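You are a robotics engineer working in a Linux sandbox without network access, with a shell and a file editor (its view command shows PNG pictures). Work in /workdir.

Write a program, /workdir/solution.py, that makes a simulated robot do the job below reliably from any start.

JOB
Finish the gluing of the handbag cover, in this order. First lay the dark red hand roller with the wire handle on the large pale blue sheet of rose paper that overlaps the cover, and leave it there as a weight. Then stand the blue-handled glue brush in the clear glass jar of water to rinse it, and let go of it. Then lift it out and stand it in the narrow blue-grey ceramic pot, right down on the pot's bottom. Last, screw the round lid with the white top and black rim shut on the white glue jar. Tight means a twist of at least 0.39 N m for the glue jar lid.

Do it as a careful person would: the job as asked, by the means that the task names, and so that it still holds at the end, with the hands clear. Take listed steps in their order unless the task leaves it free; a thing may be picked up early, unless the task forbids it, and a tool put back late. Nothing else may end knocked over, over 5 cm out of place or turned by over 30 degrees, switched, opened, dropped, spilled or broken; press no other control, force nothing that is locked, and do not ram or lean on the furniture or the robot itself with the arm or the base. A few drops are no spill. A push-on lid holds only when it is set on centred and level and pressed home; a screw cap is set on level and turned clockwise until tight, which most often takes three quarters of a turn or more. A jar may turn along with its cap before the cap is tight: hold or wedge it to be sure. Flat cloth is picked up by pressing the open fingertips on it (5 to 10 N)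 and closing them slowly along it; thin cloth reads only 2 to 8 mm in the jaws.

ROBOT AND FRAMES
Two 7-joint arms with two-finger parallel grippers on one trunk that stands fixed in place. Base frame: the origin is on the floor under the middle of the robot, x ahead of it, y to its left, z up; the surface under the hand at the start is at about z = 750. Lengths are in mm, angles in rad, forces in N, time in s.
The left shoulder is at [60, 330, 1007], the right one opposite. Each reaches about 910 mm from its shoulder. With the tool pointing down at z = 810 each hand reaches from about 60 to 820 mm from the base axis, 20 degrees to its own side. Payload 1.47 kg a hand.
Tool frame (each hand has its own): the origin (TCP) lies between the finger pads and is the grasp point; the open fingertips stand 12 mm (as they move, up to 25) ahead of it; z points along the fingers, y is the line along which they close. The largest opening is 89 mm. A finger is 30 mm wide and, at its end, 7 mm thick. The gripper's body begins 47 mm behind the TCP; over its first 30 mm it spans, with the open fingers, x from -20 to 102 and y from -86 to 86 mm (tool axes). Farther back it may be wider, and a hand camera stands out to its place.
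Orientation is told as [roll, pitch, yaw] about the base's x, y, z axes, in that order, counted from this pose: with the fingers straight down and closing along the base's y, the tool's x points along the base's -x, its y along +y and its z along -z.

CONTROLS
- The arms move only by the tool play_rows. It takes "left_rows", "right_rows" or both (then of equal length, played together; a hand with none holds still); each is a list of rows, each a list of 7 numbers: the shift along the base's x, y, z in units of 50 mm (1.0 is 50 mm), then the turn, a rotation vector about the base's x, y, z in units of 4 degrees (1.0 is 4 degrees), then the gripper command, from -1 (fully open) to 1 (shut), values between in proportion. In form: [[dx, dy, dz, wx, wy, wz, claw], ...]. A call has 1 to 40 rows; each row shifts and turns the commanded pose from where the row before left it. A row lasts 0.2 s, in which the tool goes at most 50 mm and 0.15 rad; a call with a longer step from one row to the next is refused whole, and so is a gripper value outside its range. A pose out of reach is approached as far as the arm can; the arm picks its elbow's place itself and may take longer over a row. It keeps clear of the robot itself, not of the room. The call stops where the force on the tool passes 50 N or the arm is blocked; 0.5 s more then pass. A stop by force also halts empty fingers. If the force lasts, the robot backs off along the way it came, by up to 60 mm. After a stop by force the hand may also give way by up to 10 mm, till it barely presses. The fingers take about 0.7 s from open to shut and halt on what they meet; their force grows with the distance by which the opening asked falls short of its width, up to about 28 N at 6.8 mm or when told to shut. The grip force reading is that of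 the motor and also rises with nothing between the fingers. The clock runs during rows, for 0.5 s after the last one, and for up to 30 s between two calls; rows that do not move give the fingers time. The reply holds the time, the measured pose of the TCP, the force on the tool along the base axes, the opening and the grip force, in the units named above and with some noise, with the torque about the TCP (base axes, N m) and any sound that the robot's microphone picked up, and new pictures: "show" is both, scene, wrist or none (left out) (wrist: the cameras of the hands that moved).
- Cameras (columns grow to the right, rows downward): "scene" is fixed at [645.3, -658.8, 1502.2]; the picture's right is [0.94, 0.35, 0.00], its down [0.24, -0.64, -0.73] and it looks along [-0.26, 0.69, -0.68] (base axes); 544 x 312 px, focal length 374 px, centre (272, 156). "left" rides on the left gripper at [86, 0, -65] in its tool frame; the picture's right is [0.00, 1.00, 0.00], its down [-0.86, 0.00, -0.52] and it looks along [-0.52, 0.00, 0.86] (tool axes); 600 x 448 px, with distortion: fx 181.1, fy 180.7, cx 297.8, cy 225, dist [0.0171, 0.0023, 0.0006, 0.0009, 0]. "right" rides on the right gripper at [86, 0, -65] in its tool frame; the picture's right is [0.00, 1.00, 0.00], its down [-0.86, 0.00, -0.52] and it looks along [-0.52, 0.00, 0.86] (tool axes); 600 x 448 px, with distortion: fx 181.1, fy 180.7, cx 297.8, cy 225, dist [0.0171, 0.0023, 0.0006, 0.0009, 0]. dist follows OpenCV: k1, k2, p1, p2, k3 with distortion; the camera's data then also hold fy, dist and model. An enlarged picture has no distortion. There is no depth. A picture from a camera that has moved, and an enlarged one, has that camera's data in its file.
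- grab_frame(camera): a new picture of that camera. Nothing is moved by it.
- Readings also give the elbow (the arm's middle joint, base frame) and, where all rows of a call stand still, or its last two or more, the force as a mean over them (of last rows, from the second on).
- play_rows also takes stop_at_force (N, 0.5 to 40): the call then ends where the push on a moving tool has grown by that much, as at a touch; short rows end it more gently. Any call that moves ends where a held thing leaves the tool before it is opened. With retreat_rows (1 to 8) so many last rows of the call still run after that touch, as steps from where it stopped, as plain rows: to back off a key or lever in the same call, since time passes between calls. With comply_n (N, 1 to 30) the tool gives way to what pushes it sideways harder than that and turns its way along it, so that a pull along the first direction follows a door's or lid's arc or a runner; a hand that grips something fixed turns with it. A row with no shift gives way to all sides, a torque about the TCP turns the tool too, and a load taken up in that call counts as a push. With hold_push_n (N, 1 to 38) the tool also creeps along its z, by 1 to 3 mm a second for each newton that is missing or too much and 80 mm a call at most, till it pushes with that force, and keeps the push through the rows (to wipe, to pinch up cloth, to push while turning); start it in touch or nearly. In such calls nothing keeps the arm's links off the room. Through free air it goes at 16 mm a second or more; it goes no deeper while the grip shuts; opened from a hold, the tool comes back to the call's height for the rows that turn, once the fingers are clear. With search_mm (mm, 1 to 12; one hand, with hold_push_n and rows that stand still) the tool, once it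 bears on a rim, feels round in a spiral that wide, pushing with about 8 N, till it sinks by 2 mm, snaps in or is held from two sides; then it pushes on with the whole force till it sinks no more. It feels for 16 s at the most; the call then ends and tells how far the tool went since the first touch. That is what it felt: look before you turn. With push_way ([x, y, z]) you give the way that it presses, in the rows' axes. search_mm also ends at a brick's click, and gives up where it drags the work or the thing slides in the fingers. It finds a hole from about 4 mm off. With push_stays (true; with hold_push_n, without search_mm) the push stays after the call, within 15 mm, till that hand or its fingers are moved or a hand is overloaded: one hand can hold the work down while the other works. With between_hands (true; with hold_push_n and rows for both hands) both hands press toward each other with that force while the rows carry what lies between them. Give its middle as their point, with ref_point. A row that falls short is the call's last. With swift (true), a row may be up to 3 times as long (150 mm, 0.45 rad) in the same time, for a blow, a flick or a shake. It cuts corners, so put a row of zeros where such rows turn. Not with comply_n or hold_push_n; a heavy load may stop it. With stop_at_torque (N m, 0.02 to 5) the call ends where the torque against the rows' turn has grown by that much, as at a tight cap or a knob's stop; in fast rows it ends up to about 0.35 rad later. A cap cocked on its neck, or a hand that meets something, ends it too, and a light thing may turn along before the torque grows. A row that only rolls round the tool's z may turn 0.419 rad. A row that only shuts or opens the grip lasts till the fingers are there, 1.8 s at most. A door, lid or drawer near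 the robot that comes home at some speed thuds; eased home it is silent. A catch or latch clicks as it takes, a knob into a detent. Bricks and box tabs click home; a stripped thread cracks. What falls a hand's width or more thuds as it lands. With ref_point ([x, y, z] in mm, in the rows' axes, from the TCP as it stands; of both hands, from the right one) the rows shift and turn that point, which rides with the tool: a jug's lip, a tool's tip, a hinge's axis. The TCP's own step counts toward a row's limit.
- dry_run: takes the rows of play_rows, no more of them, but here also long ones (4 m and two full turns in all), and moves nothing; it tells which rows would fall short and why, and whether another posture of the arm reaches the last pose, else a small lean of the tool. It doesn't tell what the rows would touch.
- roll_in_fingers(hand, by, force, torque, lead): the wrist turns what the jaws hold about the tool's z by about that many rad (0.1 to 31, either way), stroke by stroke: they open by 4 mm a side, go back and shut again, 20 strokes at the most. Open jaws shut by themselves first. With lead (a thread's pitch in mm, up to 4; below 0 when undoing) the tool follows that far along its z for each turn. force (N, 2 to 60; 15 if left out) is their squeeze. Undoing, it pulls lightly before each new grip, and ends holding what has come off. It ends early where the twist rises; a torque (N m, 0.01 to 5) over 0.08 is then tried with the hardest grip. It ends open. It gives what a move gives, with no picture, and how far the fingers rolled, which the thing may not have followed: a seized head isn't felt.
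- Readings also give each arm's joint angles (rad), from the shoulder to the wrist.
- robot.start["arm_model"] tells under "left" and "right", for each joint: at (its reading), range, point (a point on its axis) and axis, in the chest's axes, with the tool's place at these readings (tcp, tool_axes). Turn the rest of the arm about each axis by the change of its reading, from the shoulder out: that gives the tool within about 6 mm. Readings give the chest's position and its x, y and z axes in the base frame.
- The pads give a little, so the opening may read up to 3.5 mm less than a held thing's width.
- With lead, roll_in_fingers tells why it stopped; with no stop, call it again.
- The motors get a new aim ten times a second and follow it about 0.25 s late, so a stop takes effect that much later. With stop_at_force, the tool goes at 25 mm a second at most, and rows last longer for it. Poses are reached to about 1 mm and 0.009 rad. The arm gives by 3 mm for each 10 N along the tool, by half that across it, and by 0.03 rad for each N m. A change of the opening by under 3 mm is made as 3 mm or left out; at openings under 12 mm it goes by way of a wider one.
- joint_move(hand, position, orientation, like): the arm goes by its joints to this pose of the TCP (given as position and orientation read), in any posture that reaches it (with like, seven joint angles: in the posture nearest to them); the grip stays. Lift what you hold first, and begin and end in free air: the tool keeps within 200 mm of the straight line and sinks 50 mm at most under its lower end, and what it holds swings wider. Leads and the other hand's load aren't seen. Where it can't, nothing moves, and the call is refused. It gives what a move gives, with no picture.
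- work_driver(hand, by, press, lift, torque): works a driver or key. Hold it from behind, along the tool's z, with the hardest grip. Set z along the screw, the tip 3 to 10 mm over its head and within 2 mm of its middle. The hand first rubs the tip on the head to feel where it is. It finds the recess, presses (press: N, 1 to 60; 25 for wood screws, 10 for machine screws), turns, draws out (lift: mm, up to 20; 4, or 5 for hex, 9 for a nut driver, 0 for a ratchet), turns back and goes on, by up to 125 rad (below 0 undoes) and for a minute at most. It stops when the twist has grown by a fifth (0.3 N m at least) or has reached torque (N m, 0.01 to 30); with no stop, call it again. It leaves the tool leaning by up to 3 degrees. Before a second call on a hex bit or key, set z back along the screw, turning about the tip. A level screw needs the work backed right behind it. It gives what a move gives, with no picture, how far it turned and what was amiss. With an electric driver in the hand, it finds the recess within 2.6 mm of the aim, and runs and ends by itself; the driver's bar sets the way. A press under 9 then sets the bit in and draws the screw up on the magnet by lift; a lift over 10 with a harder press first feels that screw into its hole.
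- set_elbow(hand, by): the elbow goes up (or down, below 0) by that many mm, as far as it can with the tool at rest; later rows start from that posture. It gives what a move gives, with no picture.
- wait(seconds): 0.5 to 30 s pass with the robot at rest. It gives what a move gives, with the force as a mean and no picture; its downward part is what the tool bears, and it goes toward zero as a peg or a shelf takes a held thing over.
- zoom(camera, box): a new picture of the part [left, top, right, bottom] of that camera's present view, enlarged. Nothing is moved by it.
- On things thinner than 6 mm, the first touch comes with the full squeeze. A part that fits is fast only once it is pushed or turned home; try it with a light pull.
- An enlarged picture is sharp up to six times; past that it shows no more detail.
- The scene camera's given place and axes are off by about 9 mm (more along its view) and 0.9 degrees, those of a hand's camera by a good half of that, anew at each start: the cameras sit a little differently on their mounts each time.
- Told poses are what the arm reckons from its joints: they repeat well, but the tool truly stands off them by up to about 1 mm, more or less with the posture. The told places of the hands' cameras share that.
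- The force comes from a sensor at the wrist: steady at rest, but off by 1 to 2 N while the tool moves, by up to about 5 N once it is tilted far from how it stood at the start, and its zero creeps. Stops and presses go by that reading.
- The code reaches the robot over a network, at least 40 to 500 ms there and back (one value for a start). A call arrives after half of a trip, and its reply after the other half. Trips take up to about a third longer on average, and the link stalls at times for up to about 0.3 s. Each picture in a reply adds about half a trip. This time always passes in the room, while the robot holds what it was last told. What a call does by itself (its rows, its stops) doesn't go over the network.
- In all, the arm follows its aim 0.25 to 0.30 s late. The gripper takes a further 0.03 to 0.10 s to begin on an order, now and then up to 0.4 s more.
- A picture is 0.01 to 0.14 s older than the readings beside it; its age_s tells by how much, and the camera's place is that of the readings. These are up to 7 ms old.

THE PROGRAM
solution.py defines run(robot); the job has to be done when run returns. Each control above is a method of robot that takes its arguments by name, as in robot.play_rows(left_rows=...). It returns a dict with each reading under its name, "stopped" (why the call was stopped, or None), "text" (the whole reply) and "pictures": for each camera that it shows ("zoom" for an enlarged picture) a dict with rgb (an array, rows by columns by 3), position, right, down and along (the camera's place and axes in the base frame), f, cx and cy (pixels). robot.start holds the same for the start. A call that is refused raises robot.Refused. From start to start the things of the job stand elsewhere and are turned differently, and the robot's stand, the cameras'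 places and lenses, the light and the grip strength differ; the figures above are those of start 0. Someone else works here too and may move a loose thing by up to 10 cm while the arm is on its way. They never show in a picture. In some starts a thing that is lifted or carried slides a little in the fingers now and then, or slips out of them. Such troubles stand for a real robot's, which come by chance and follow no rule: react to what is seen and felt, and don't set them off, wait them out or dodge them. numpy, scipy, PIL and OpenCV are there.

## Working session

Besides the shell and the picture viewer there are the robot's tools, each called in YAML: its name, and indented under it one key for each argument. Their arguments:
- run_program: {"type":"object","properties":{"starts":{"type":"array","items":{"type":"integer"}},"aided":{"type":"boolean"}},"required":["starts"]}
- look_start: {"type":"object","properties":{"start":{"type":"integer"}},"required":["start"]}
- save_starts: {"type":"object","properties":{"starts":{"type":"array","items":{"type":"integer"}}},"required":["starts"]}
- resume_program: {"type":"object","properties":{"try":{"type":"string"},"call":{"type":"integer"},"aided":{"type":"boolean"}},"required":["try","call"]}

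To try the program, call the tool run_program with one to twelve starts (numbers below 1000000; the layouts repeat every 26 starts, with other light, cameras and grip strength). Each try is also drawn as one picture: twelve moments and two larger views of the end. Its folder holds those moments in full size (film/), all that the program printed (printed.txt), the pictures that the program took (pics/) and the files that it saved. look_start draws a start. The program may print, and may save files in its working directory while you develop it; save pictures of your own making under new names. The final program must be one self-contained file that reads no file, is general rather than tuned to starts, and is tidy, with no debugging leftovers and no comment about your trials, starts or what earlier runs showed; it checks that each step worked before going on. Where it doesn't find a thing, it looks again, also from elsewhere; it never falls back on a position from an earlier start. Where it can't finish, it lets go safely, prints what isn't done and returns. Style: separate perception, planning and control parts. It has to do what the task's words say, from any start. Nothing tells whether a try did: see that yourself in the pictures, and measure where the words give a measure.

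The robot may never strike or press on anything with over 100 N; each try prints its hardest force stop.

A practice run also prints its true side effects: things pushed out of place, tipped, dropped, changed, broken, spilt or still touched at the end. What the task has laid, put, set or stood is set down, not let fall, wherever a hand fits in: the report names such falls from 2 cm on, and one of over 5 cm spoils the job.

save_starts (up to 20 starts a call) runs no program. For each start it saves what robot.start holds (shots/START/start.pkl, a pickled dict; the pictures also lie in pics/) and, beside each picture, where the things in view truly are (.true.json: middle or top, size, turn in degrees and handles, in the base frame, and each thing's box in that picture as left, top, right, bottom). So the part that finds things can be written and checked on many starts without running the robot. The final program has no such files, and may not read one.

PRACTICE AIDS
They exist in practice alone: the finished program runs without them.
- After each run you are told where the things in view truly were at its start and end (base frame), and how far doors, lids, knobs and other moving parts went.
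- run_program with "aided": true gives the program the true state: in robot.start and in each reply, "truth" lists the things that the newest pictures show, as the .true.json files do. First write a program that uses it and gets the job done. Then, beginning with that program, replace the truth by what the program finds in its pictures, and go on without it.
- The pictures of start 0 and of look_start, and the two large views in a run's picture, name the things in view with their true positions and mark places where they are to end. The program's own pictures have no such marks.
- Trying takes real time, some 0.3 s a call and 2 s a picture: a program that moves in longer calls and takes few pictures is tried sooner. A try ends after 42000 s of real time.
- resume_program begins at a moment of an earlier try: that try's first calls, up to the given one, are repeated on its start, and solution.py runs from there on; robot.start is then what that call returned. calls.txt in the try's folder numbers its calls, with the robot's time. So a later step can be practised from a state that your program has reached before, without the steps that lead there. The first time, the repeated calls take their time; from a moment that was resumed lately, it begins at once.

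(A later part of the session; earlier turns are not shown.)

View /workdir/v/m2.png

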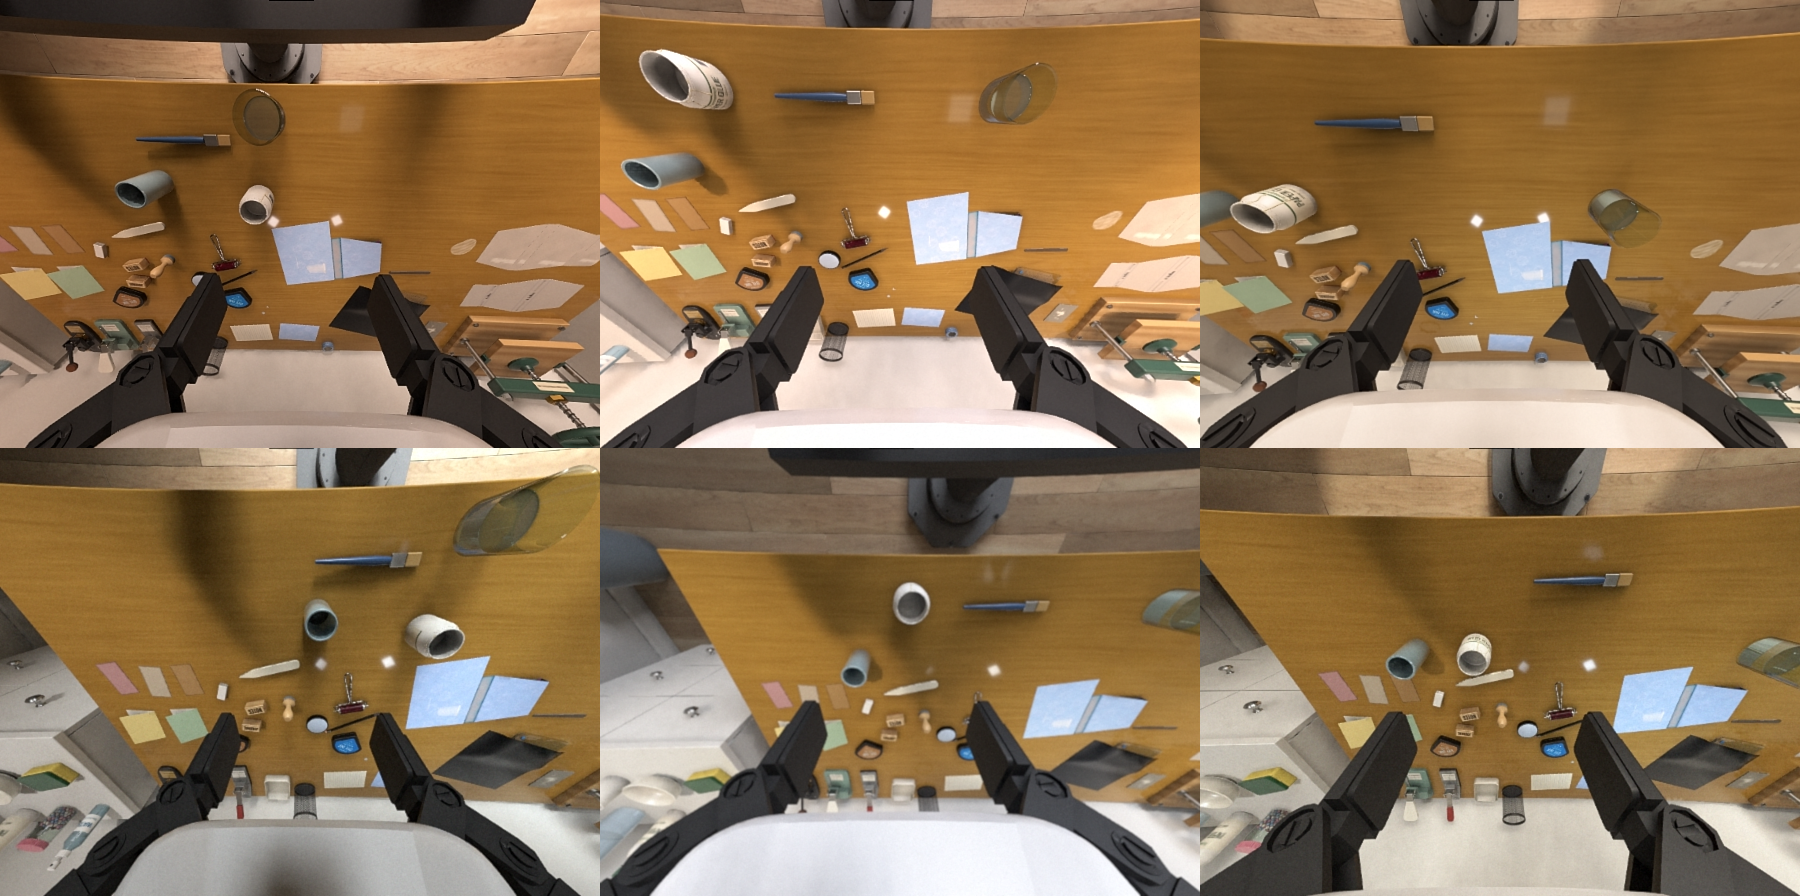

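```bash
mkdir -p /workdir/dev && cd /workdir/dev && cat > base.py <<'E'
import math, pickle
import numpy as np, cv2
from scipy.spatial.transform import Rotation as Rot
R0 = np.diag([-1.0, 1.0, -1.0])
def rot(v): return Rot.from_rotvec(np.asarray(v, float)).as_matrix()
def Rz(a): return rot([0,0,a])
def toR(o): return Rot.from_euler('xyz', o).as_matrix() @ R0
def toO(R): return Rot.from_matrix(R @ R0).as_euler('xyz')
class Bot:
    def __init__(s, robot):
        s.r = robot; s.last = robot.start; s.claw = {h: (-1.0 if robot.start[h+'_finger_gap']>85 else 1.0) for h in ('left','right')}; s.pics=[]
    def pose(s, h): return np.array(s.last[h+'_position']), toR(s.last[h+'_orientation'])
    def say(s, h, tag=''):
        l = s.last
        print(tag, 't',l['t'], h, l[h+'_position'], l[h+'_orientation'], 'F', l[h+'_contact_force'], 'T', l[h+'_wrist_torque'], 'gap', l[h+'_finger_gap'], l[h+'_grasp_force'], 'q', l[h+'_joint angles'], l['stopped'])
    def rows(s, h, p, R=None, step=35., turn=0.13):
        p0, Ra = s.pose(h); R = Ra if R is None else R
        d = np.asarray(p, float)-p0; w = Rot.from_matrix(R @ Ra.T).as_rotvec()
        n = max(1, math.ceil(np.linalg.norm(d)/step), math.ceil(np.linalg.norm(w)/turn))
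        return [[*(d/n/50), *(w/n/math.radians(4)), s.claw[h]] for _ in range(n)]
    def play(s, h, rows, **k):
        for i in range(0, len(rows), 40):
            s.last = s.r.play_rows(**{h+'_rows': [[float(x) for x in r] for r in rows[i:i+40]]}, **k)
            if s.last['stopped']: break
        return s.last
    def move(s, h, p, R=None, step=35., turn=0.13, tag='move', **k):
        s.play(h, s.rows(h, p, R, step, turn), **k); s.say(h, tag); return s.last
    def shift(s,h,d,**k): return s.move(h, s.pose(h)[0]+np.asarray(d,float), **k)
    def grip(s, h, gap, n=2, **k):
        s.claw[h] = float(np.clip(1-2*gap/89., -1, 1))
        s.play(h, [[0]*6+[s.claw[h]]]*n, **k); s.say(h, 'grip')
    def grab(s, c):
        r = s.r.grab_frame(camera=c); s.pics.append((c, r['pictures'][c], {k:v for k,v in s.last.items() if k!='pictures'})); return r['pictures'][c]
    def zoom(s, c, box):
        r = s.r.zoom(camera=c, box=[int(b) for b in box]); s.pics.append((c+'_zoom', r['pictures']['zoom'], {k:v for k,v in s.last.items() if k!='pictures'})); return r['pictures']['zoom']
    def save(s, name='pics.pkl'): pickle.dump(s.pics, open(name,'wb'))
def proj(pic, P):
    d = np.asarray(P,float)-pic['position']; x = d@pic['right']/(d@pic['along']); y = d@pic['down']/(d@pic['along'])
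    k = pic.get('dist',[0]*5); r2=x*x+y*y; g=1+k[0]*r2+k[1]*r2*r2
    return np.array([pic['cx']+pic['f']*x*g, pic['cy']+pic.get('fy',pic['f'])*y*g])
def zoom_at(b, c, pic, P, w):
    u,v = proj(pic,P); H,W = pic['rgb'].shape[:2]; h=w*H/W
    u=np.clip(u,w/2,W-w/2); v=np.clip(v,h/2,H-h/2)
    return b.zoom(c,[u-w/2,v-h/2,u+w/2,v+h/2])
E
cat > e1.py <<'E'
def run(robot):
    b = Bot(robot)
    print([k for k in robot.start])
    sc = robot.start['pictures']['scene']
    b.move('left',[330,330,1000])
    for name,P,w in [('brayer',[570,-85,758],150),('lid',[660,-164,756],120),('brush',[270,-97,757],240),('jar',[394,-85,800],160),('pot',[287,-335,810],140)]:
        P=np.array(P,float)
        b.move('right',P+[30,0,170],R0,tag=name)
        pic=b.grab('right'); z=zoom_at(b,'right',pic,P,w); print({k:(v.shape if k=='rgb' else v) for k,v in z.items()})
    print(b.last['text'])
    b.move('right',[450,-200,900],Rz(0)@R0)
    zoom_at(b,'scene',sc,[450,-200,980],240)
    b.move('left',[300,191,980],R0)
    pic=b.grab('left'); zoom_at(b,'left',pic,[269,191,800],180)
    b.move('left',[450,130,950],Rz(math.pi/2)@R0)
    b.move('left',[450,50,950],rot([-1.0,0,0])@Rz(-0.5)@R0)
    print(b.last['text'])
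    b.save()
E
cat base.py e1.py > ../solution.py
```

```text
(no output)
```

run_program:
  starts: [0]
  aided: true

```text
start 0: the program ran to its end; ended at 30 s after 23 calls; force stops 0; side effects: none; picture: runs/002_start0/film.png
truly, at the start (base frame, mm): brayer middle [547.0, -90.0, 753.0], turned -78.0 degrees; rose paper middle [568.0, 147.0, 751.0], its own corners [[452.0, 203.0, 750.0], [477.0, 57.0, 750.0], [684.0, 92.0, 750.0], [659.0, 238.0, 751.0]], 100% lying open; glue brush middle [270.0, -97.0, 757.0], turned 0.0 degrees; rinse jar top [269.0, 191.0, 755.0], turned -121.0 degrees; brush pot top [287.0, -335.0, 755.0], turned -2.0 degrees; glue jar middle [394.0, -85.0, 787.0], turned -64.0 degrees; rinsing jar middle [269.0, 191.0, 797.0], turned -121.0 degrees; brush pot middle [287.0, -335.0, 792.0], turned -2.0 degrees; bone folder middle [485.0, -284.0, 753.0], turned -76.0 degrees; ink dauber middle [580.0, -240.0, 783.0], turned -90.0 degrees; handbag cover middle [591.0, 175.0, 750.0], turned -80.0 degrees; brayer roller middle [597.0, -79.0, 761.0], turned to 0.0 degrees (shut 0.0, open 360.0); rubber stamp middle [590.0, -325.0, 763.0], turned -78.0 degrees; handbag cover spine middle [580.0, 238.0, 751.0], turned to -0.4 degrees (shut 90.0, open 0.0); eraser middle [545.0, -405.0, 756.0], turned -20.0 degrees; handbag cover back panel middle [569.0, 297.0, 757.0], turned to -7.8 degrees (shut 90.0, open 0.0)
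truly, at the end (base frame, mm): brayer middle [547.0, -90.0, 753.0], turned -78.0 degrees; rose paper middle [568.0, 147.0, 751.0], its own corners [[452.0, 203.0, 750.0], [477.0, 57.0, 750.0], [684.0, 92.0, 750.0], [659.0, 238.0, 751.0]], 100% lying open; glue brush middle [270.0, -97.0, 757.0], turned 0.0 degrees; rinse jar top [269.0, 191.0, 755.0], turned -121.0 degrees; brush pot top [287.0, -335.0, 755.0], turned -2.0 degrees; glue jar middle [394.0, -85.0, 787.0], turned -64.0 degrees; bone folder middle [485.0, -284.0, 753.0], turned -76.0 degrees; ink dauber middle [580.0, -240.0, 783.0], turned -90.0 degrees; rubber stamp middle [590.0, -325.0, 763.0], turned -78.0 degrees; brayer roller middle [597.0, -79.0, 761.0], turned to 0.0 degrees (shut 0.0, open 360.0); brush pot middle [287.0, -335.0, 792.0], turned -2.0 degrees; glue jar lid middle [660.0, -164.0, 756.0], turned -90.0 degrees; eraser middle [545.0, -405.0, 756.0], turned -20.0 degrees; handbag cover middle [591.0, 175.0, 750.0], turned -80.0 degrees; rinsing jar middle [269.0, 191.0, 797.0], turned -121.0 degrees; rubber stamp middle [655.0, -345.0, 763.0], turned -98.0 degrees
truly, parts that move: brayer roller turns from 0 (shut) to 360 (open) degrees: 0 at the start, 0 to 0 on the way, 0 at the end; handbag cover spine turns from 90 (shut) to 0 (open) degrees: -0.4 at the start, -0.4 to -0.4 on the way, -0.4 at the end; handbag cover back panel turns from 90 (shut) to 0 (open) degrees: -7.8 at the start, -7.8 to -7.8 on the way, -7.8 at the end; handbag cover top strip turns from 90 (shut) to 0 (open) degrees: 97.9 at the start, 97.9 to 97.9 on the way, 97.9 at the end; handbag cover flap turns from 90 (shut) to 0 (open) degrees: 90.3 at the start, 90.3 to 90.3 on the way, 90.3 at the end
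ight': array([-2.e-04,  1.e+00,  2.e-04]), 'down': array([8.561e-01, 1.000e-04, 5.168e-01]), 'along': array([ 5.168e-01,  3.000e-04, -8.561e-01]), 'f': 773.2, 'cx': 303.6, 'cy': 476.5, 'age_s': 0.016, 'rgb': (447, 600, 3)}
t: 17.0
left_position: [329.8, 329.9, 1000.2]
left_orientation: [0.0, -0.002, 0.001]
left_contact_force: [0.1, -0.1, -0.2]
left_wrist_torque: [0.0, 0.0, 0.01]
left_finger_gap: 88.7
left_grasp_force: 0.0
left_joint angles: [0.375, -0.771, -0.286, 2.56, -0.204, 1.335, -2.925]
left_elbow: [-91.0, 405.1, 1251.9]
right_position: [318.2, -333.9, 980.8]
right_orientation: [0.0, 0.0, 0.0]
right_contact_force: [0.0, 0.1, 0.1]
right_wrist_torque: [-0.02, 0.0, 0.0]
right_finger_gap: 88.7
right_grasp_force: 0.2
right_joint angles: [0.71, -0.934, -0.546, 2.618, -0.438, 1.398, -2.698]
right_elbow: [-80.0, -486.9, 1218.1]
right joints allow a turn about the tool's z of: [6.283, -1.222]
chest position: [-0.2, 0.1, 1007.0]
chest axes: [[1.0, 0.0, -0.0001], [0.0, 1.0, 0.0], [0.0001, 0.0, 1.0]]
move t 19.9 right [449.3, -201.3, 899.4] [0.0, 0.0, 0.0] F [-0.1, 0.1, 0.1] T [-0.03, -0.01, 0.0] gap 88.7 0.0 q [1.073, -0.148, -0.742, 2.367, -0.129, 0.888, -2.723] None
move t 21.8 left [299.8, 190.3, 979.6] [0.0, -0.002, 0.001] F [-0.2, -0.1, 0.2] T [0.02, -0.04, 0.01] gap 88.7 0.1 q [0.55, -0.696, -0.017, 2.601, -0.012, 1.236, -2.599] None
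move t 25.2 left [451.1, 131.4, 949.6] [-0.002, 0.001, 1.573] F [0.0, 0.3, -0.3] T [-0.04, -0.03, 0.01] gap 88.7 0.1 q [0.284, -0.086, 0.182, 2.189, 0.019, 1.037, -1.114] None
move t 29.5 left [448.5, 49.6, 949.2] [-0.937, -0.415, -0.292] F [0.5, -0.8, 0.3] T [0.1, 0.03, -0.04] gap 88.7 0.0 q [1.904, -1.147, -1.531, 2.478, -0.442, 0.428, -3.061] None
t: 29.5
left_position: [448.5, 49.6, 949.2]
left_orientation: [-0.937, -0.415, -0.292]
left_contact_force: [0.5, -0.8, 0.3]
left_wrist_torque: [0.1, 0.03, -0.04]
left_finger_gap: 88.7
left_grasp_force: 0.0
left_joint angles: [1.904, -1.147, -1.531, 2.478, -0.442, 0.428, -3.061]
left_elbow: [197.0, 564.0, 1129.1]
right_position: [449.5, -201.3, 899.5]
right_orientation: [0.0, 0.0, 0.0]
right_contact_force: [0.1, 0.0, 0.2]
right_wrist_torque: [-0.02, 0.01, 0.0]
right_finger_gap: 88.7
right_grasp_force: 0.0
right_joint angles: [1.073, -0.148, -0.74, 2.367, -0.129, 0.888, -2.723]
right_elbow: [88.9, -351.0, 1303.1]
left joints allow a turn about the tool's z of: [0.524, -6.283]
chest position: [-0.1, 0.1, 1007.0]
chest axes: [[1.0, 0.0, -0.0001], [0.0, 1.0, 0.0], [0.0001, 0.0, 1.0]]
```

```bash
cd /workdir; ls runs/002_start0 runs/002_start0/pics | tr '\n' ' '; echo; head -c 2500 runs/002_start0/printed.txt; cat runs/002_start0/calls.txt | head -8
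```

```text
runs/002_start0: calls.txt film film.png pics pics.pkl printed.txt solution.py  runs/002_start0/pics: 000_left.json 000_left.png 000_right.json 000_right.png 000_scene.json 000_scene.png 003_right.json 003_right.png 004_zoom.json 004_zoom.png 007_right.json 007_right.png 008_zoom.json 008_zoom.png 010_right.json 010_right.png 011_zoom.json 011_zoom.png 014_right.json 014_right.png 015_zoom.json 015_zoom.png 017_right.json 017_right.png 018_zoom.json 018_zoom.png 021_zoom.json 021_zoom.png 023_left.json 023_left.png 024_zoom.json 024_zoom.png 
['stopped', 'text', 't', 'left_position', 'left_orientation', 'left_contact_force', 'left_wrist_torque', 'left_finger_gap', 'left_grasp_force', 'left_joint angles', 'left_elbow', 'right_position', 'right_orientation', 'right_contact_force', 'right_wrist_torque', 'right_finger_gap', 'right_grasp_force', 'right_joint angles', 'right_elbow', 'chest position', 'chest axes', 'truth', 'pictures', 'arm_model']
move t 2.4 left [329.5, 329.9, 1000.0] [-0.002, -0.002, 0.001] F [-0.1, 0.0, 0.2] T [-0.01, -0.02, 0.0] gap 88.7 0.0 q [0.374, -0.771, -0.286, 2.56, -0.202, 1.333, -2.925] None
brayer t 4.8 right [600.1, -84.4, 928.6] [-0.002, 0.002, 0.0] F [0.5, 0.2, 0.4] T [-0.02, 0.06, 0.0] gap 88.7 0.1 q [1.11, 0.635, -0.918, 1.531, 0.522, 1.239, -3.028] None
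{'position': array([513.9, -84.8, 992.7]), 'right': array([-8.e-04,  1.e+00, -3.e-04]), 'down': array([8.567e-01, 8.000e-04, 5.157e-01]), 'along': array([ 5.157e-01,  2.000e-04, -8.567e-01]), 'f': 725.4, 'cx': 303.5, 'cy': 454.8, 'age_s': 0.025, 'rgb': (447, 600, 3)}
lid t 7.3 right [690.5, -163.1, 925.4] [0.0, 0.0, 0.0] F [0.0, 0.2, -0.1] T [-0.03, 0.0, 0.0] gap 88.7 0.0 q [0.578, 0.744, -0.518, 1.178, 0.356, 1.306, -3.06] None
{'position': array([ 604.3, -163.5,  989.9]), 'right': array([-7.e-04,  1.e+00,  5.e-04]), 'down': array([8.562e-01, 3.000e-04, 5.167e-01]), 'along': array([ 5.167e-01,  8.000e-04, -8.562e-01]), 'f': 907.3, 'cx': 304.0, 'cy': 515.9, 'age_s': 0.045, 'rgb': (447, 600, 3)}
brush t 11.3 right [300.3, -97.5, 926.0] [0.0, 0.0, 0.0] F [0.3, 0.1, 0.0] T [-0.02, 0.05, 0.0] gap 88.7 0.1 q [1.1, -0.438, -0.312, 2.566, -0.155, 1.0, -2.241] None
{'position': array([214.2, -98. , 990.6]), 'right': array([-1.e-04,  1.e+00,  0.e+00]), 'down': array([8.562e-01, 1.000e-04, 5.166e-01]), 'along': array([ 5.166e-01,  1.000e-04, -8.562e-01]), 'f': 455.3, 'cx': 299.9, 'cy': 368.8, 'age_s': 0.044, 'rgb': (447, 600, 3)}
jar t 13.8 right [423.3, -86.1, 970.4] [0.0, 0.0, 0.0] F [0.4, 0.0, -0.1] T [-0.01, 0.06, 0.0] gap 88.7 0.0 q [1.065, -0.119, -0.456, 2.149, -0.058, 1.101, -2.503] None
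{'position': array([ 337.5,  -86.5, 1035. ]), 'right': array([-4.e-04,  1.e+00,  1.e-04]), 'down': array([8.561e-01, 3.000e-04, 5.169e-01]), 'along': array([ 5.169e-01,  4.000e-04, -8.561e-01]), 'f': 677.0, 'cx': 295.8, 'cy': 439.1, 'age_s': 0.041, 'rgb': (447, 600, 3)}
pot t 17.0 right [318.2, -333.9, 980.8] [0.0, 0.0, 0.0] F [0.0, 0.1, 0.1] T [-0.02, 0.0, 0.0] gap 88.7 0.2 q [0.71, -0.934, -0.546, 2.618, -0.438, 1.398, -2.698] None1 2.4 s play_rows
2 4.8 s play_rows
3 4.9 s grab_frame
4 5.0 s zoom
5 7.3 s play_rows
6 7.3 s grab_frame
7 7.4 s zoom
8 11.3 s play_rows
```

```bash
cd /workdir; cat > dev/mont.py <<'E'
import sys,glob
from PIL import Image
out=sys.argv[1]; cols=int(sys.argv[2]); sc=float(sys.argv[3]); fs=sys.argv[4:]
ims=[Image.open(f).convert('RGB') for f in fs]
W=int(max(i.size[0] for i in ims)*sc); H=int(max(i.size[1] for i in ims)*sc)
m=Image.new('RGB',(W*cols,H*((len(ims)+cols-1)//cols)))
for j,i in enumerate(ims): m.paste(i.resize((int(i.size[0]*sc),int(i.size[1]*sc)),Image.LANCZOS),((j%cols)*W,(j//cols)*H))
m.save(out)
E
python3 dev/mont.py v/a.png 3 1 runs/002_start0/pics/*zoom.png runs/002_start0/pics/003_right.png runs/002_start0/pics/007_right.png; ls runs/002_start0/film
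```

```text
00_0s.png
01_0s.png
02_7s.png
03_7s.png
04_14s.png
05_14s.png
06_20s.png
07_20s.png
08_25s.png
09_25s.png
10_30s.png
11_30s.png
```

View /workdir/v/a.png

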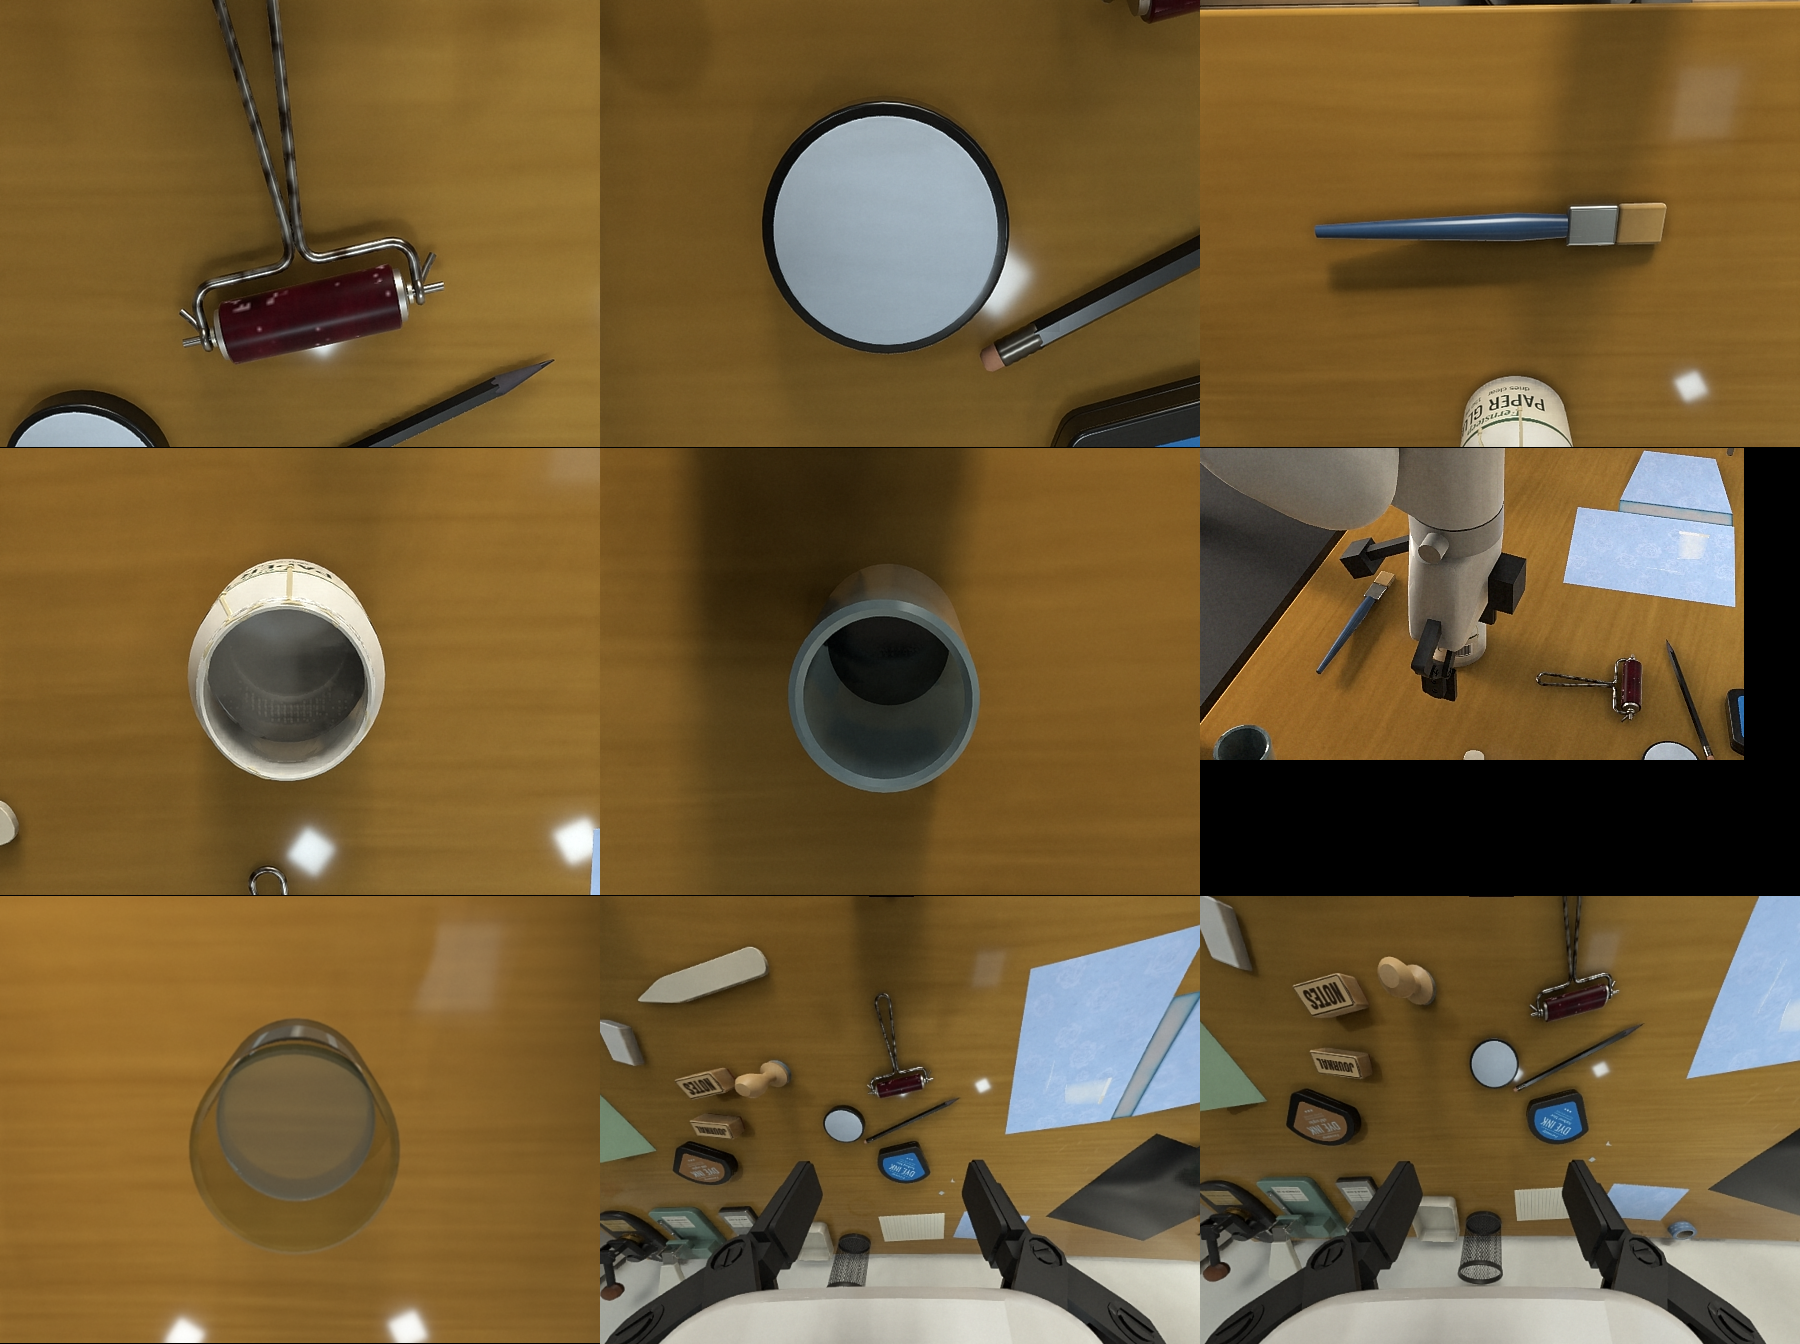

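```bash
cd /workdir/dev && cat > viz.py <<'E'
import numpy as np, cv2, pickle
def projN(pic,P):
    d=P-np.asarray(pic['position']); z=d@pic['along']; x=d@pic['right']/z; y=d@pic['down']/z
    k=pic.get('dist',[0]*5); r2=x*x+y*y; g=1+k[0]*r2+k[1]*r2*r2
    return (pic['cx']+pic['f']*x*g).astype(np.float32),(pic['cy']+pic.get('fy',pic['f'])*y*g).astype(np.float32)
def plane(pic,c,ex,ey,w,h,s,grid=10):
    u,v=np.meshgrid((np.arange(int(w*s))-w*s/2)/s,(np.arange(int(h*s))-h*s/2)/s)
    P=np.asarray(c,float)+u[...,None]*np.asarray(ex,float)+v[...,None]*np.asarray(ey,float)
    im=cv2.remap(pic['rgb'],*projN(pic,P),cv2.INTER_CUBIC)
    if grid:
        o=im.copy()
        for k in range(-30,31):
            x=int(w*s/2+k*grid*s); y=int(h*s/2+k*grid*s); col=(255,0,0) if k==0 else (0,255,255) if k%5==0 else (255,255,255)
            cv2.line(o,(x,0),(x,9999),col); cv2.line(o,(0,y),(9999,y),col)
        im=cv2.addWeighted(im,0.7,o,0.3,0)
    return im
def save(name,ims,cols=3):
    W=max(i.shape[1] for i in ims);H=max(i.shape[0] for i in ims)
    m=np.zeros((H*((len(ims)+cols-1)//cols),W*min(cols,len(ims)),3),np.uint8)
    for j,i in enumerate(ims):
        if i.ndim==2: i=np.dstack([i]*3)
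        m[(j//cols)*H:(j//cols)*H+i.shape[0],(j%cols)*W:(j%cols)*W+i.shape[1]]=i
    cv2.imwrite('/workdir/v/'+name+'.png',m[...,::-1])
E
cat > e2.py <<'E'
def look(d, up=(0,0,1)):
    # tool orientation whose camera looks along d
    d=np.array(d,float); d/=np.linalg.norm(d); r=np.cross(d,-np.array(up,float)); r/=np.linalg.norm(r); dn=np.cross(d,r)
    C=np.array([[0,1,0],[-0.856,0,-0.517],[-0.517,0,0.856]]).T
    return Rot.from_matrix(np.array([r,dn,d]).T@C.T).as_matrix()
def run(robot):
    b = Bot(robot)
    b.move('left',[400,300,1050])
    b.move('right',[450,-150,1000],R0)
    R=look([0,-1,0],up=(0,0,1))
    print(toO(R))
    cam=np.array([450,250,1050.])
    b.last=robot.joint_move(hand='left',position=[float(x) for x in cam-R@[86,0,-65]],orientation=[float(x) for x in toO(R)]); b.say('left')
    pic=b.grab('left'); zoom_at(b,'left',pic,[450,-150,1100],210)
    b.move('right',[450,-150,1000],Rz(-math.pi/2)@R0)
    zoom_at(b,'left',pic,[450,-150,1100],210)
    b.grip('right',62)
    zoom_at(b,'left',pic,[450,-150,1100],210)
    b.grip('right',10)
    zoom_at(b,'left',pic,[450,-150,1100],210)
    b.grab('right')
    b.grip('right',89)
    b.move('right',[450,-150,1150],R0)
    R=look([0,-1,-0.35],up=(0,0,1)); cam=np.array([394,215,900.])
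    b.move('left',[420,200,1050],R)
    b.move('left',cam-R@[86,0,-65]+[0,0,40],R)
    pic=b.grab('left'); zoom_at(b,'left',pic,[394,-85,790],100)
    b.save()
E
cat base.py e2.py > ../solution.py; python3 - <<'E'
from viz import *
p=pickle.load(open('../runs/002_start0/pics.pkl','rb'))
X,Y=[0,1,0],[1,0,0]
save('a',[plane(p[0][1],[560,-85,757],X,Y,150,150,4),plane(p[1][1],[580,-80,761],X,Y,120,120,5),plane(p[5][1],[270,-97,757],X,Y,200,100,3),plane(p[3][1],[660,-164,762],X,Y,100,100,6),plane(p[7][1],[394,-85,824],X,Y,100,100,6),plane(p[9][1],[287,-335,835],X,Y,100,100,6)])
E
```

```text
(no output)
```

View /workdir/v/a.png

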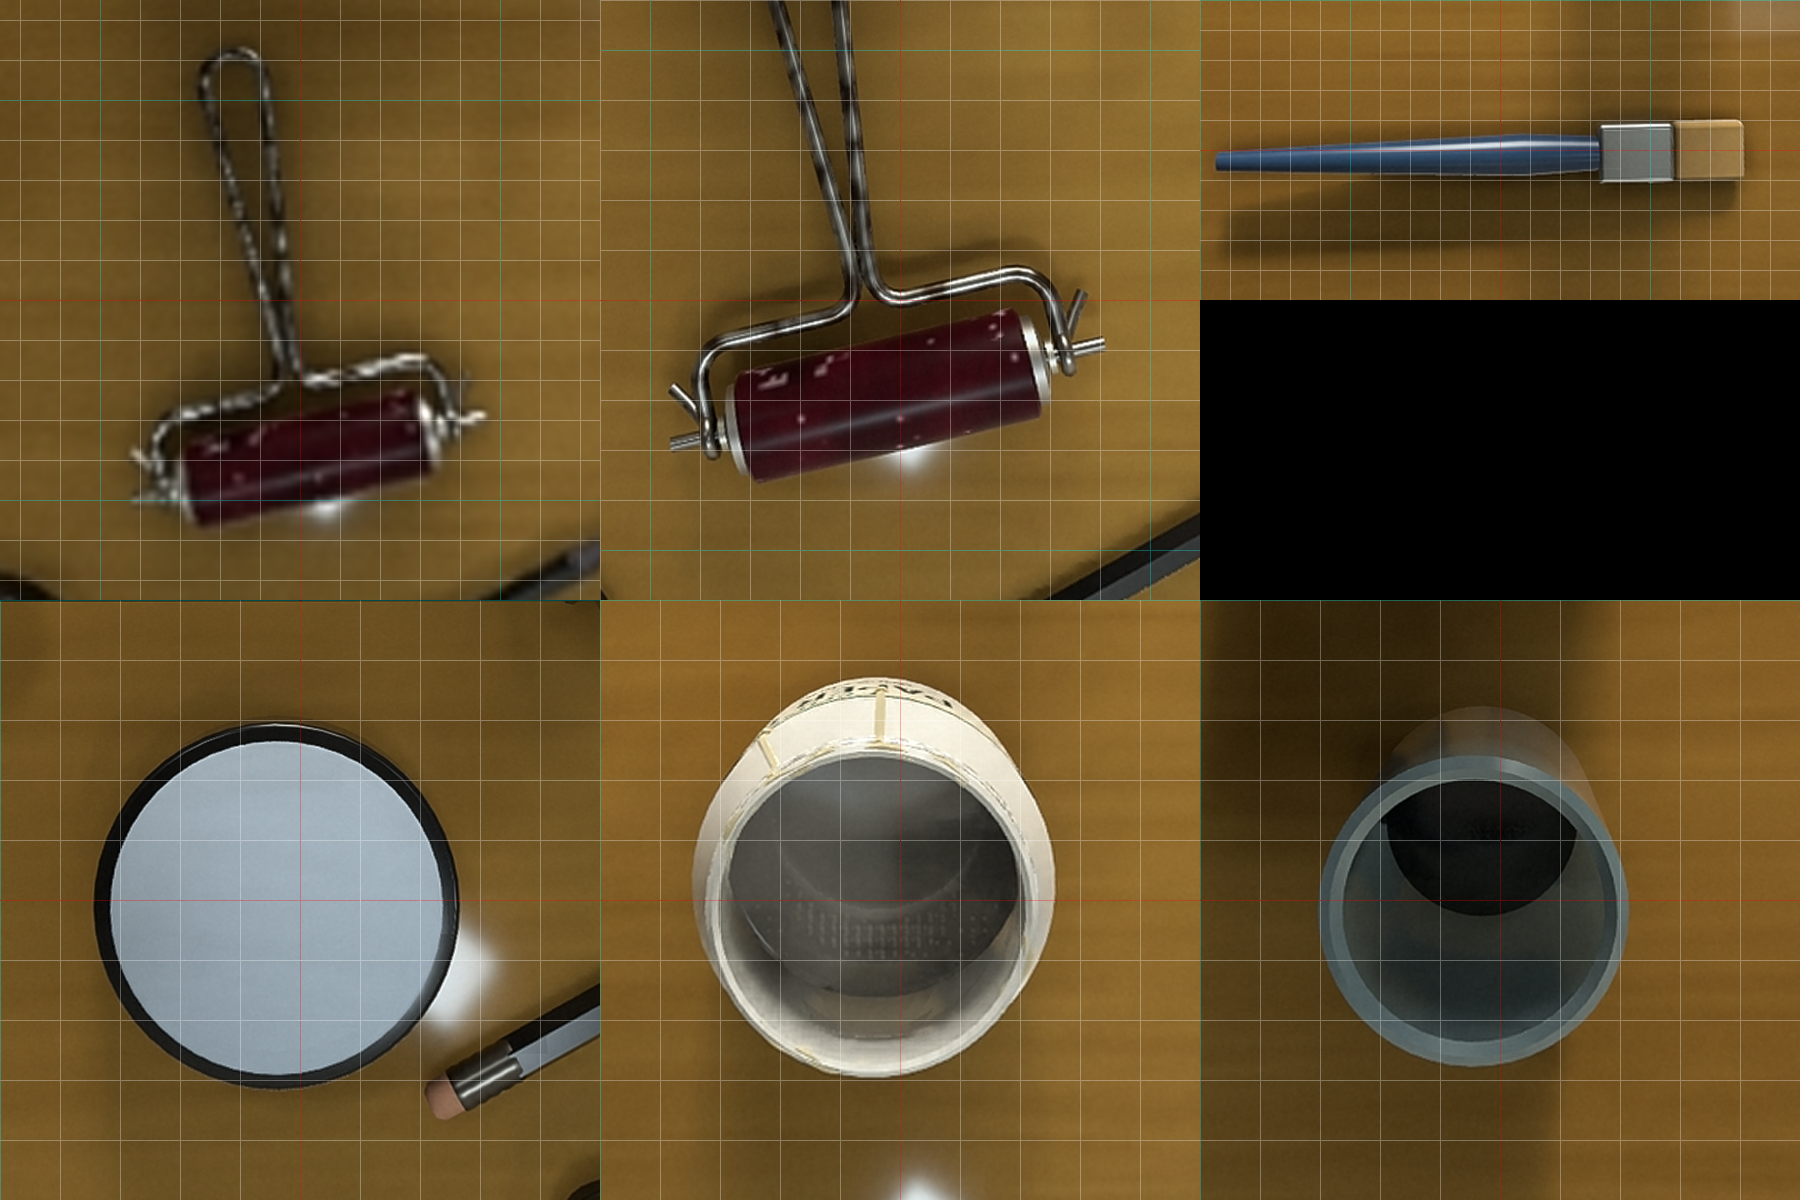

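run_program:
  starts: [0]
  aided: true

```text
start 0: the program ran to its end; ended at 23 s after 18 calls; force stops 0; side effects: none; picture: runs/003_start0/film.png
truly, at the start (base frame, mm): brayer middle [547.0, -90.0, 753.0], turned -78.0 degrees; rose paper middle [568.0, 147.0, 751.0], its own corners [[452.0, 203.0, 750.0], [477.0, 57.0, 750.0], [684.0, 92.0, 750.0], [659.0, 238.0, 751.0]], 100% lying open; glue brush middle [270.0, -97.0, 757.0], turned 0.0 degrees; rinse jar top [269.0, 191.0, 755.0], turned -121.0 degrees; brush pot top [287.0, -335.0, 755.0], turned -2.0 degrees; glue jar middle [394.0, -85.0, 787.0], turned -64.0 degrees; rinsing jar middle [269.0, 191.0, 797.0], turned -121.0 degrees; brush pot middle [287.0, -335.0, 792.0], turned -2.0 degrees; bone folder middle [485.0, -284.0, 753.0], turned -76.0 degrees; ink dauber middle [580.0, -240.0, 783.0], turned -90.0 degrees; handbag cover middle [591.0, 175.0, 750.0], turned -80.0 degrees; brayer roller middle [597.0, -79.0, 761.0], turned to 0.0 degrees (shut 0.0, open 360.0); rubber stamp middle [590.0, -325.0, 763.0], turned -78.0 degrees; handbag cover spine middle [580.0, 238.0, 751.0], turned to -0.4 degrees (shut 90.0, open 0.0); eraser middle [545.0, -405.0, 756.0], turned -20.0 degrees; handbag cover back panel middle [569.0, 297.0, 757.0], turned to -7.8 degrees (shut 90.0, open 0.0)
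truly, at the end (base frame, mm): brayer middle [547.0, -90.0, 753.0], turned -78.0 degrees; rose paper middle [568.0, 147.0, 751.0], its own corners [[452.0, 203.0, 750.0], [477.0, 57.0, 750.0], [684.0, 92.0, 750.0], [659.0, 238.0, 751.0]], 100% lying open; glue brush middle [270.0, -97.0, 757.0], turned 0.0 degrees; rinse jar top [269.0, 191.0, 755.0], turned -121.0 degrees; brush pot top [287.0, -335.0, 755.0], turned -2.0 degrees; glue jar middle [394.0, -85.0, 787.0], turned -64.0 degrees; rinsing jar middle [269.0, 191.0, 797.0], turned -121.0 degrees; handbag cover middle [591.0, 175.0, 750.0], turned -80.0 degrees; handbag cover spine middle [580.0, 238.0, 751.0], turned to -0.4 degrees (shut 90.0, open 0.0); handbag cover back panel middle [569.0, 297.0, 757.0], turned to -7.8 degrees (shut 90.0, open 0.0); brayer roller middle [597.0, -79.0, 761.0], turned to 0.0 degrees (shut 0.0, open 360.0); pencil middle [657.0, -65.0, 754.0], turned -62.0 degrees; ink dauber middle [580.0, -240.0, 783.0], turned -90.0 degrees; bone folder middle [485.0, -284.0, 753.0], turned -76.0 degrees; glue jar lid middle [660.0, -164.0, 756.0], turned -90.0 degrees; ink pad lid middle [737.0, -70.0, 762.0], turned -116.0 degrees
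truly, parts that move: brayer roller turns from 0 (shut) to 360 (open) degrees: 0 at the start, 0 to 0 on the way, 0 at the end; handbag cover spine turns from 90 (shut) to 0 (open) degrees: -0.4 at the start, -0.4 to -0.4 on the way, -0.4 at the end; handbag cover back panel turns from 90 (shut) to 0 (open) degrees: -7.8 at the start, -7.8 to -7.8 on the way, -7.8 at the end
move t 2.2 left [399.5, 300.4, 1050.0] [0.0, -0.002, 0.003] F [0.1, -0.2, 0.2] T [0.02, 0.02, 0.0] gap 88.7 0.0 q [0.401, -0.49, -0.25, 2.251, -0.119, 1.368, -2.934] None
move t 3.6 right [449.8, -150.7, 999.8] [-0.002, 0.004, -0.002] F [0.4, -0.1, -0.4] T [0.0, 0.05, 0.0] gap 88.7 0.0 q [1.534, -0.298, -0.998, 2.103, -0.267, 1.22, -2.487] None
[-4.44089210e-16 -1.02746138e+00 -1.57079633e+00]
 t 9.0 left [450.4, 150.3, 1089.9] [-0.002, -1.03, -1.571] F [0.2, -0.7, 0.0] T [0.05, 0.02, -0.01] gap 88.7 0.0 q [-0.093, -0.262, 0.031, 2.234, 1.054, 1.421, 1.192] None
move t 12.4 right [450.2, -150.0, 1000.2] [-0.002, 0.0, -1.576] F [0.0, 0.2, 0.1] T [-0.04, 0.0, 0.0] gap 88.7 0.0 q [1.295, -0.223, -0.798, 2.107, -0.171, 1.199, -0.993] None
grip t 13.8 right [450.1, -150.0, 1000.3] [-0.002, 0.0, -1.574] F [0.0, 0.2, 0.1] T [-0.04, 0.0, 0.0] gap 61.9 0.1 q [1.295, -0.225, -0.798, 2.107, -0.171, 1.199, -0.995] None
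grip t 15.3 right [450.1, -150.0, 1000.3] [-0.002, 0.0, -1.574] F [0.1, 0.1, 0.2] T [-0.02, 0.01, 0.0] gap 8.7 0.1 q [1.295, -0.225, -0.798, 2.107, -0.171, 1.199, -0.995] None
grip t 17.2 right [450.1, -149.9, 1000.3] [-0.002, 0.0, -1.574] F [0.0, 0.2, 0.0] T [-0.04, 0.0, 0.0] gap 88.7 0.0 q [1.295, -0.225, -0.798, 2.107, -0.171, 1.199, -0.995] None
move t 20.4 right [449.8, -150.4, 1149.7] [0.004, 0.0, 0.007] F [0.2, 0.0, -0.5] T [0.02, 0.05, 0.0] gap 88.7 0.0 q [1.562, -0.255, -0.953, 1.655, -0.204, 1.634, -2.538] None
move t 21.6 left [419.9, 199.7, 1050.1] [0.0, -0.69, -1.567] F [0.1, -0.4, 0.1] T [0.07, 0.0, 0.0] gap 88.7 0.1 q [-0.14, -0.387, 0.084, 2.307, 0.742, 1.347, 1.292] None
move t 23.2 left [393.7, 106.9, 944.2] [-0.002, -0.689, -1.569] F [0.4, -0.4, 0.3] T [0.08, 0.06, -0.04] gap 88.7 0.1 q [0.002, -0.332, 0.281, 2.555, 0.979, 0.962, 1.236] None
```

```bash
cd /workdir/dev; python3 - <<'E'
from viz import *
p=pickle.load(open('../runs/003_start0/pics.pkl','rb'))
print([c for c,_,_ in p])
X,Z=[1,0,0],[0,0,-1]
save('a',[plane(p[i][1],[450,-150,1100],X,Z,260,280,2.2) for i in (1,2,3,4)]+[p[5][1]['rgb'],p[7][1]['rgb']])
E
```

```text
['left', 'left_zoom', 'left_zoom', 'left_zoom', 'left_zoom', 'right', 'left', 'left_zoom']
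```

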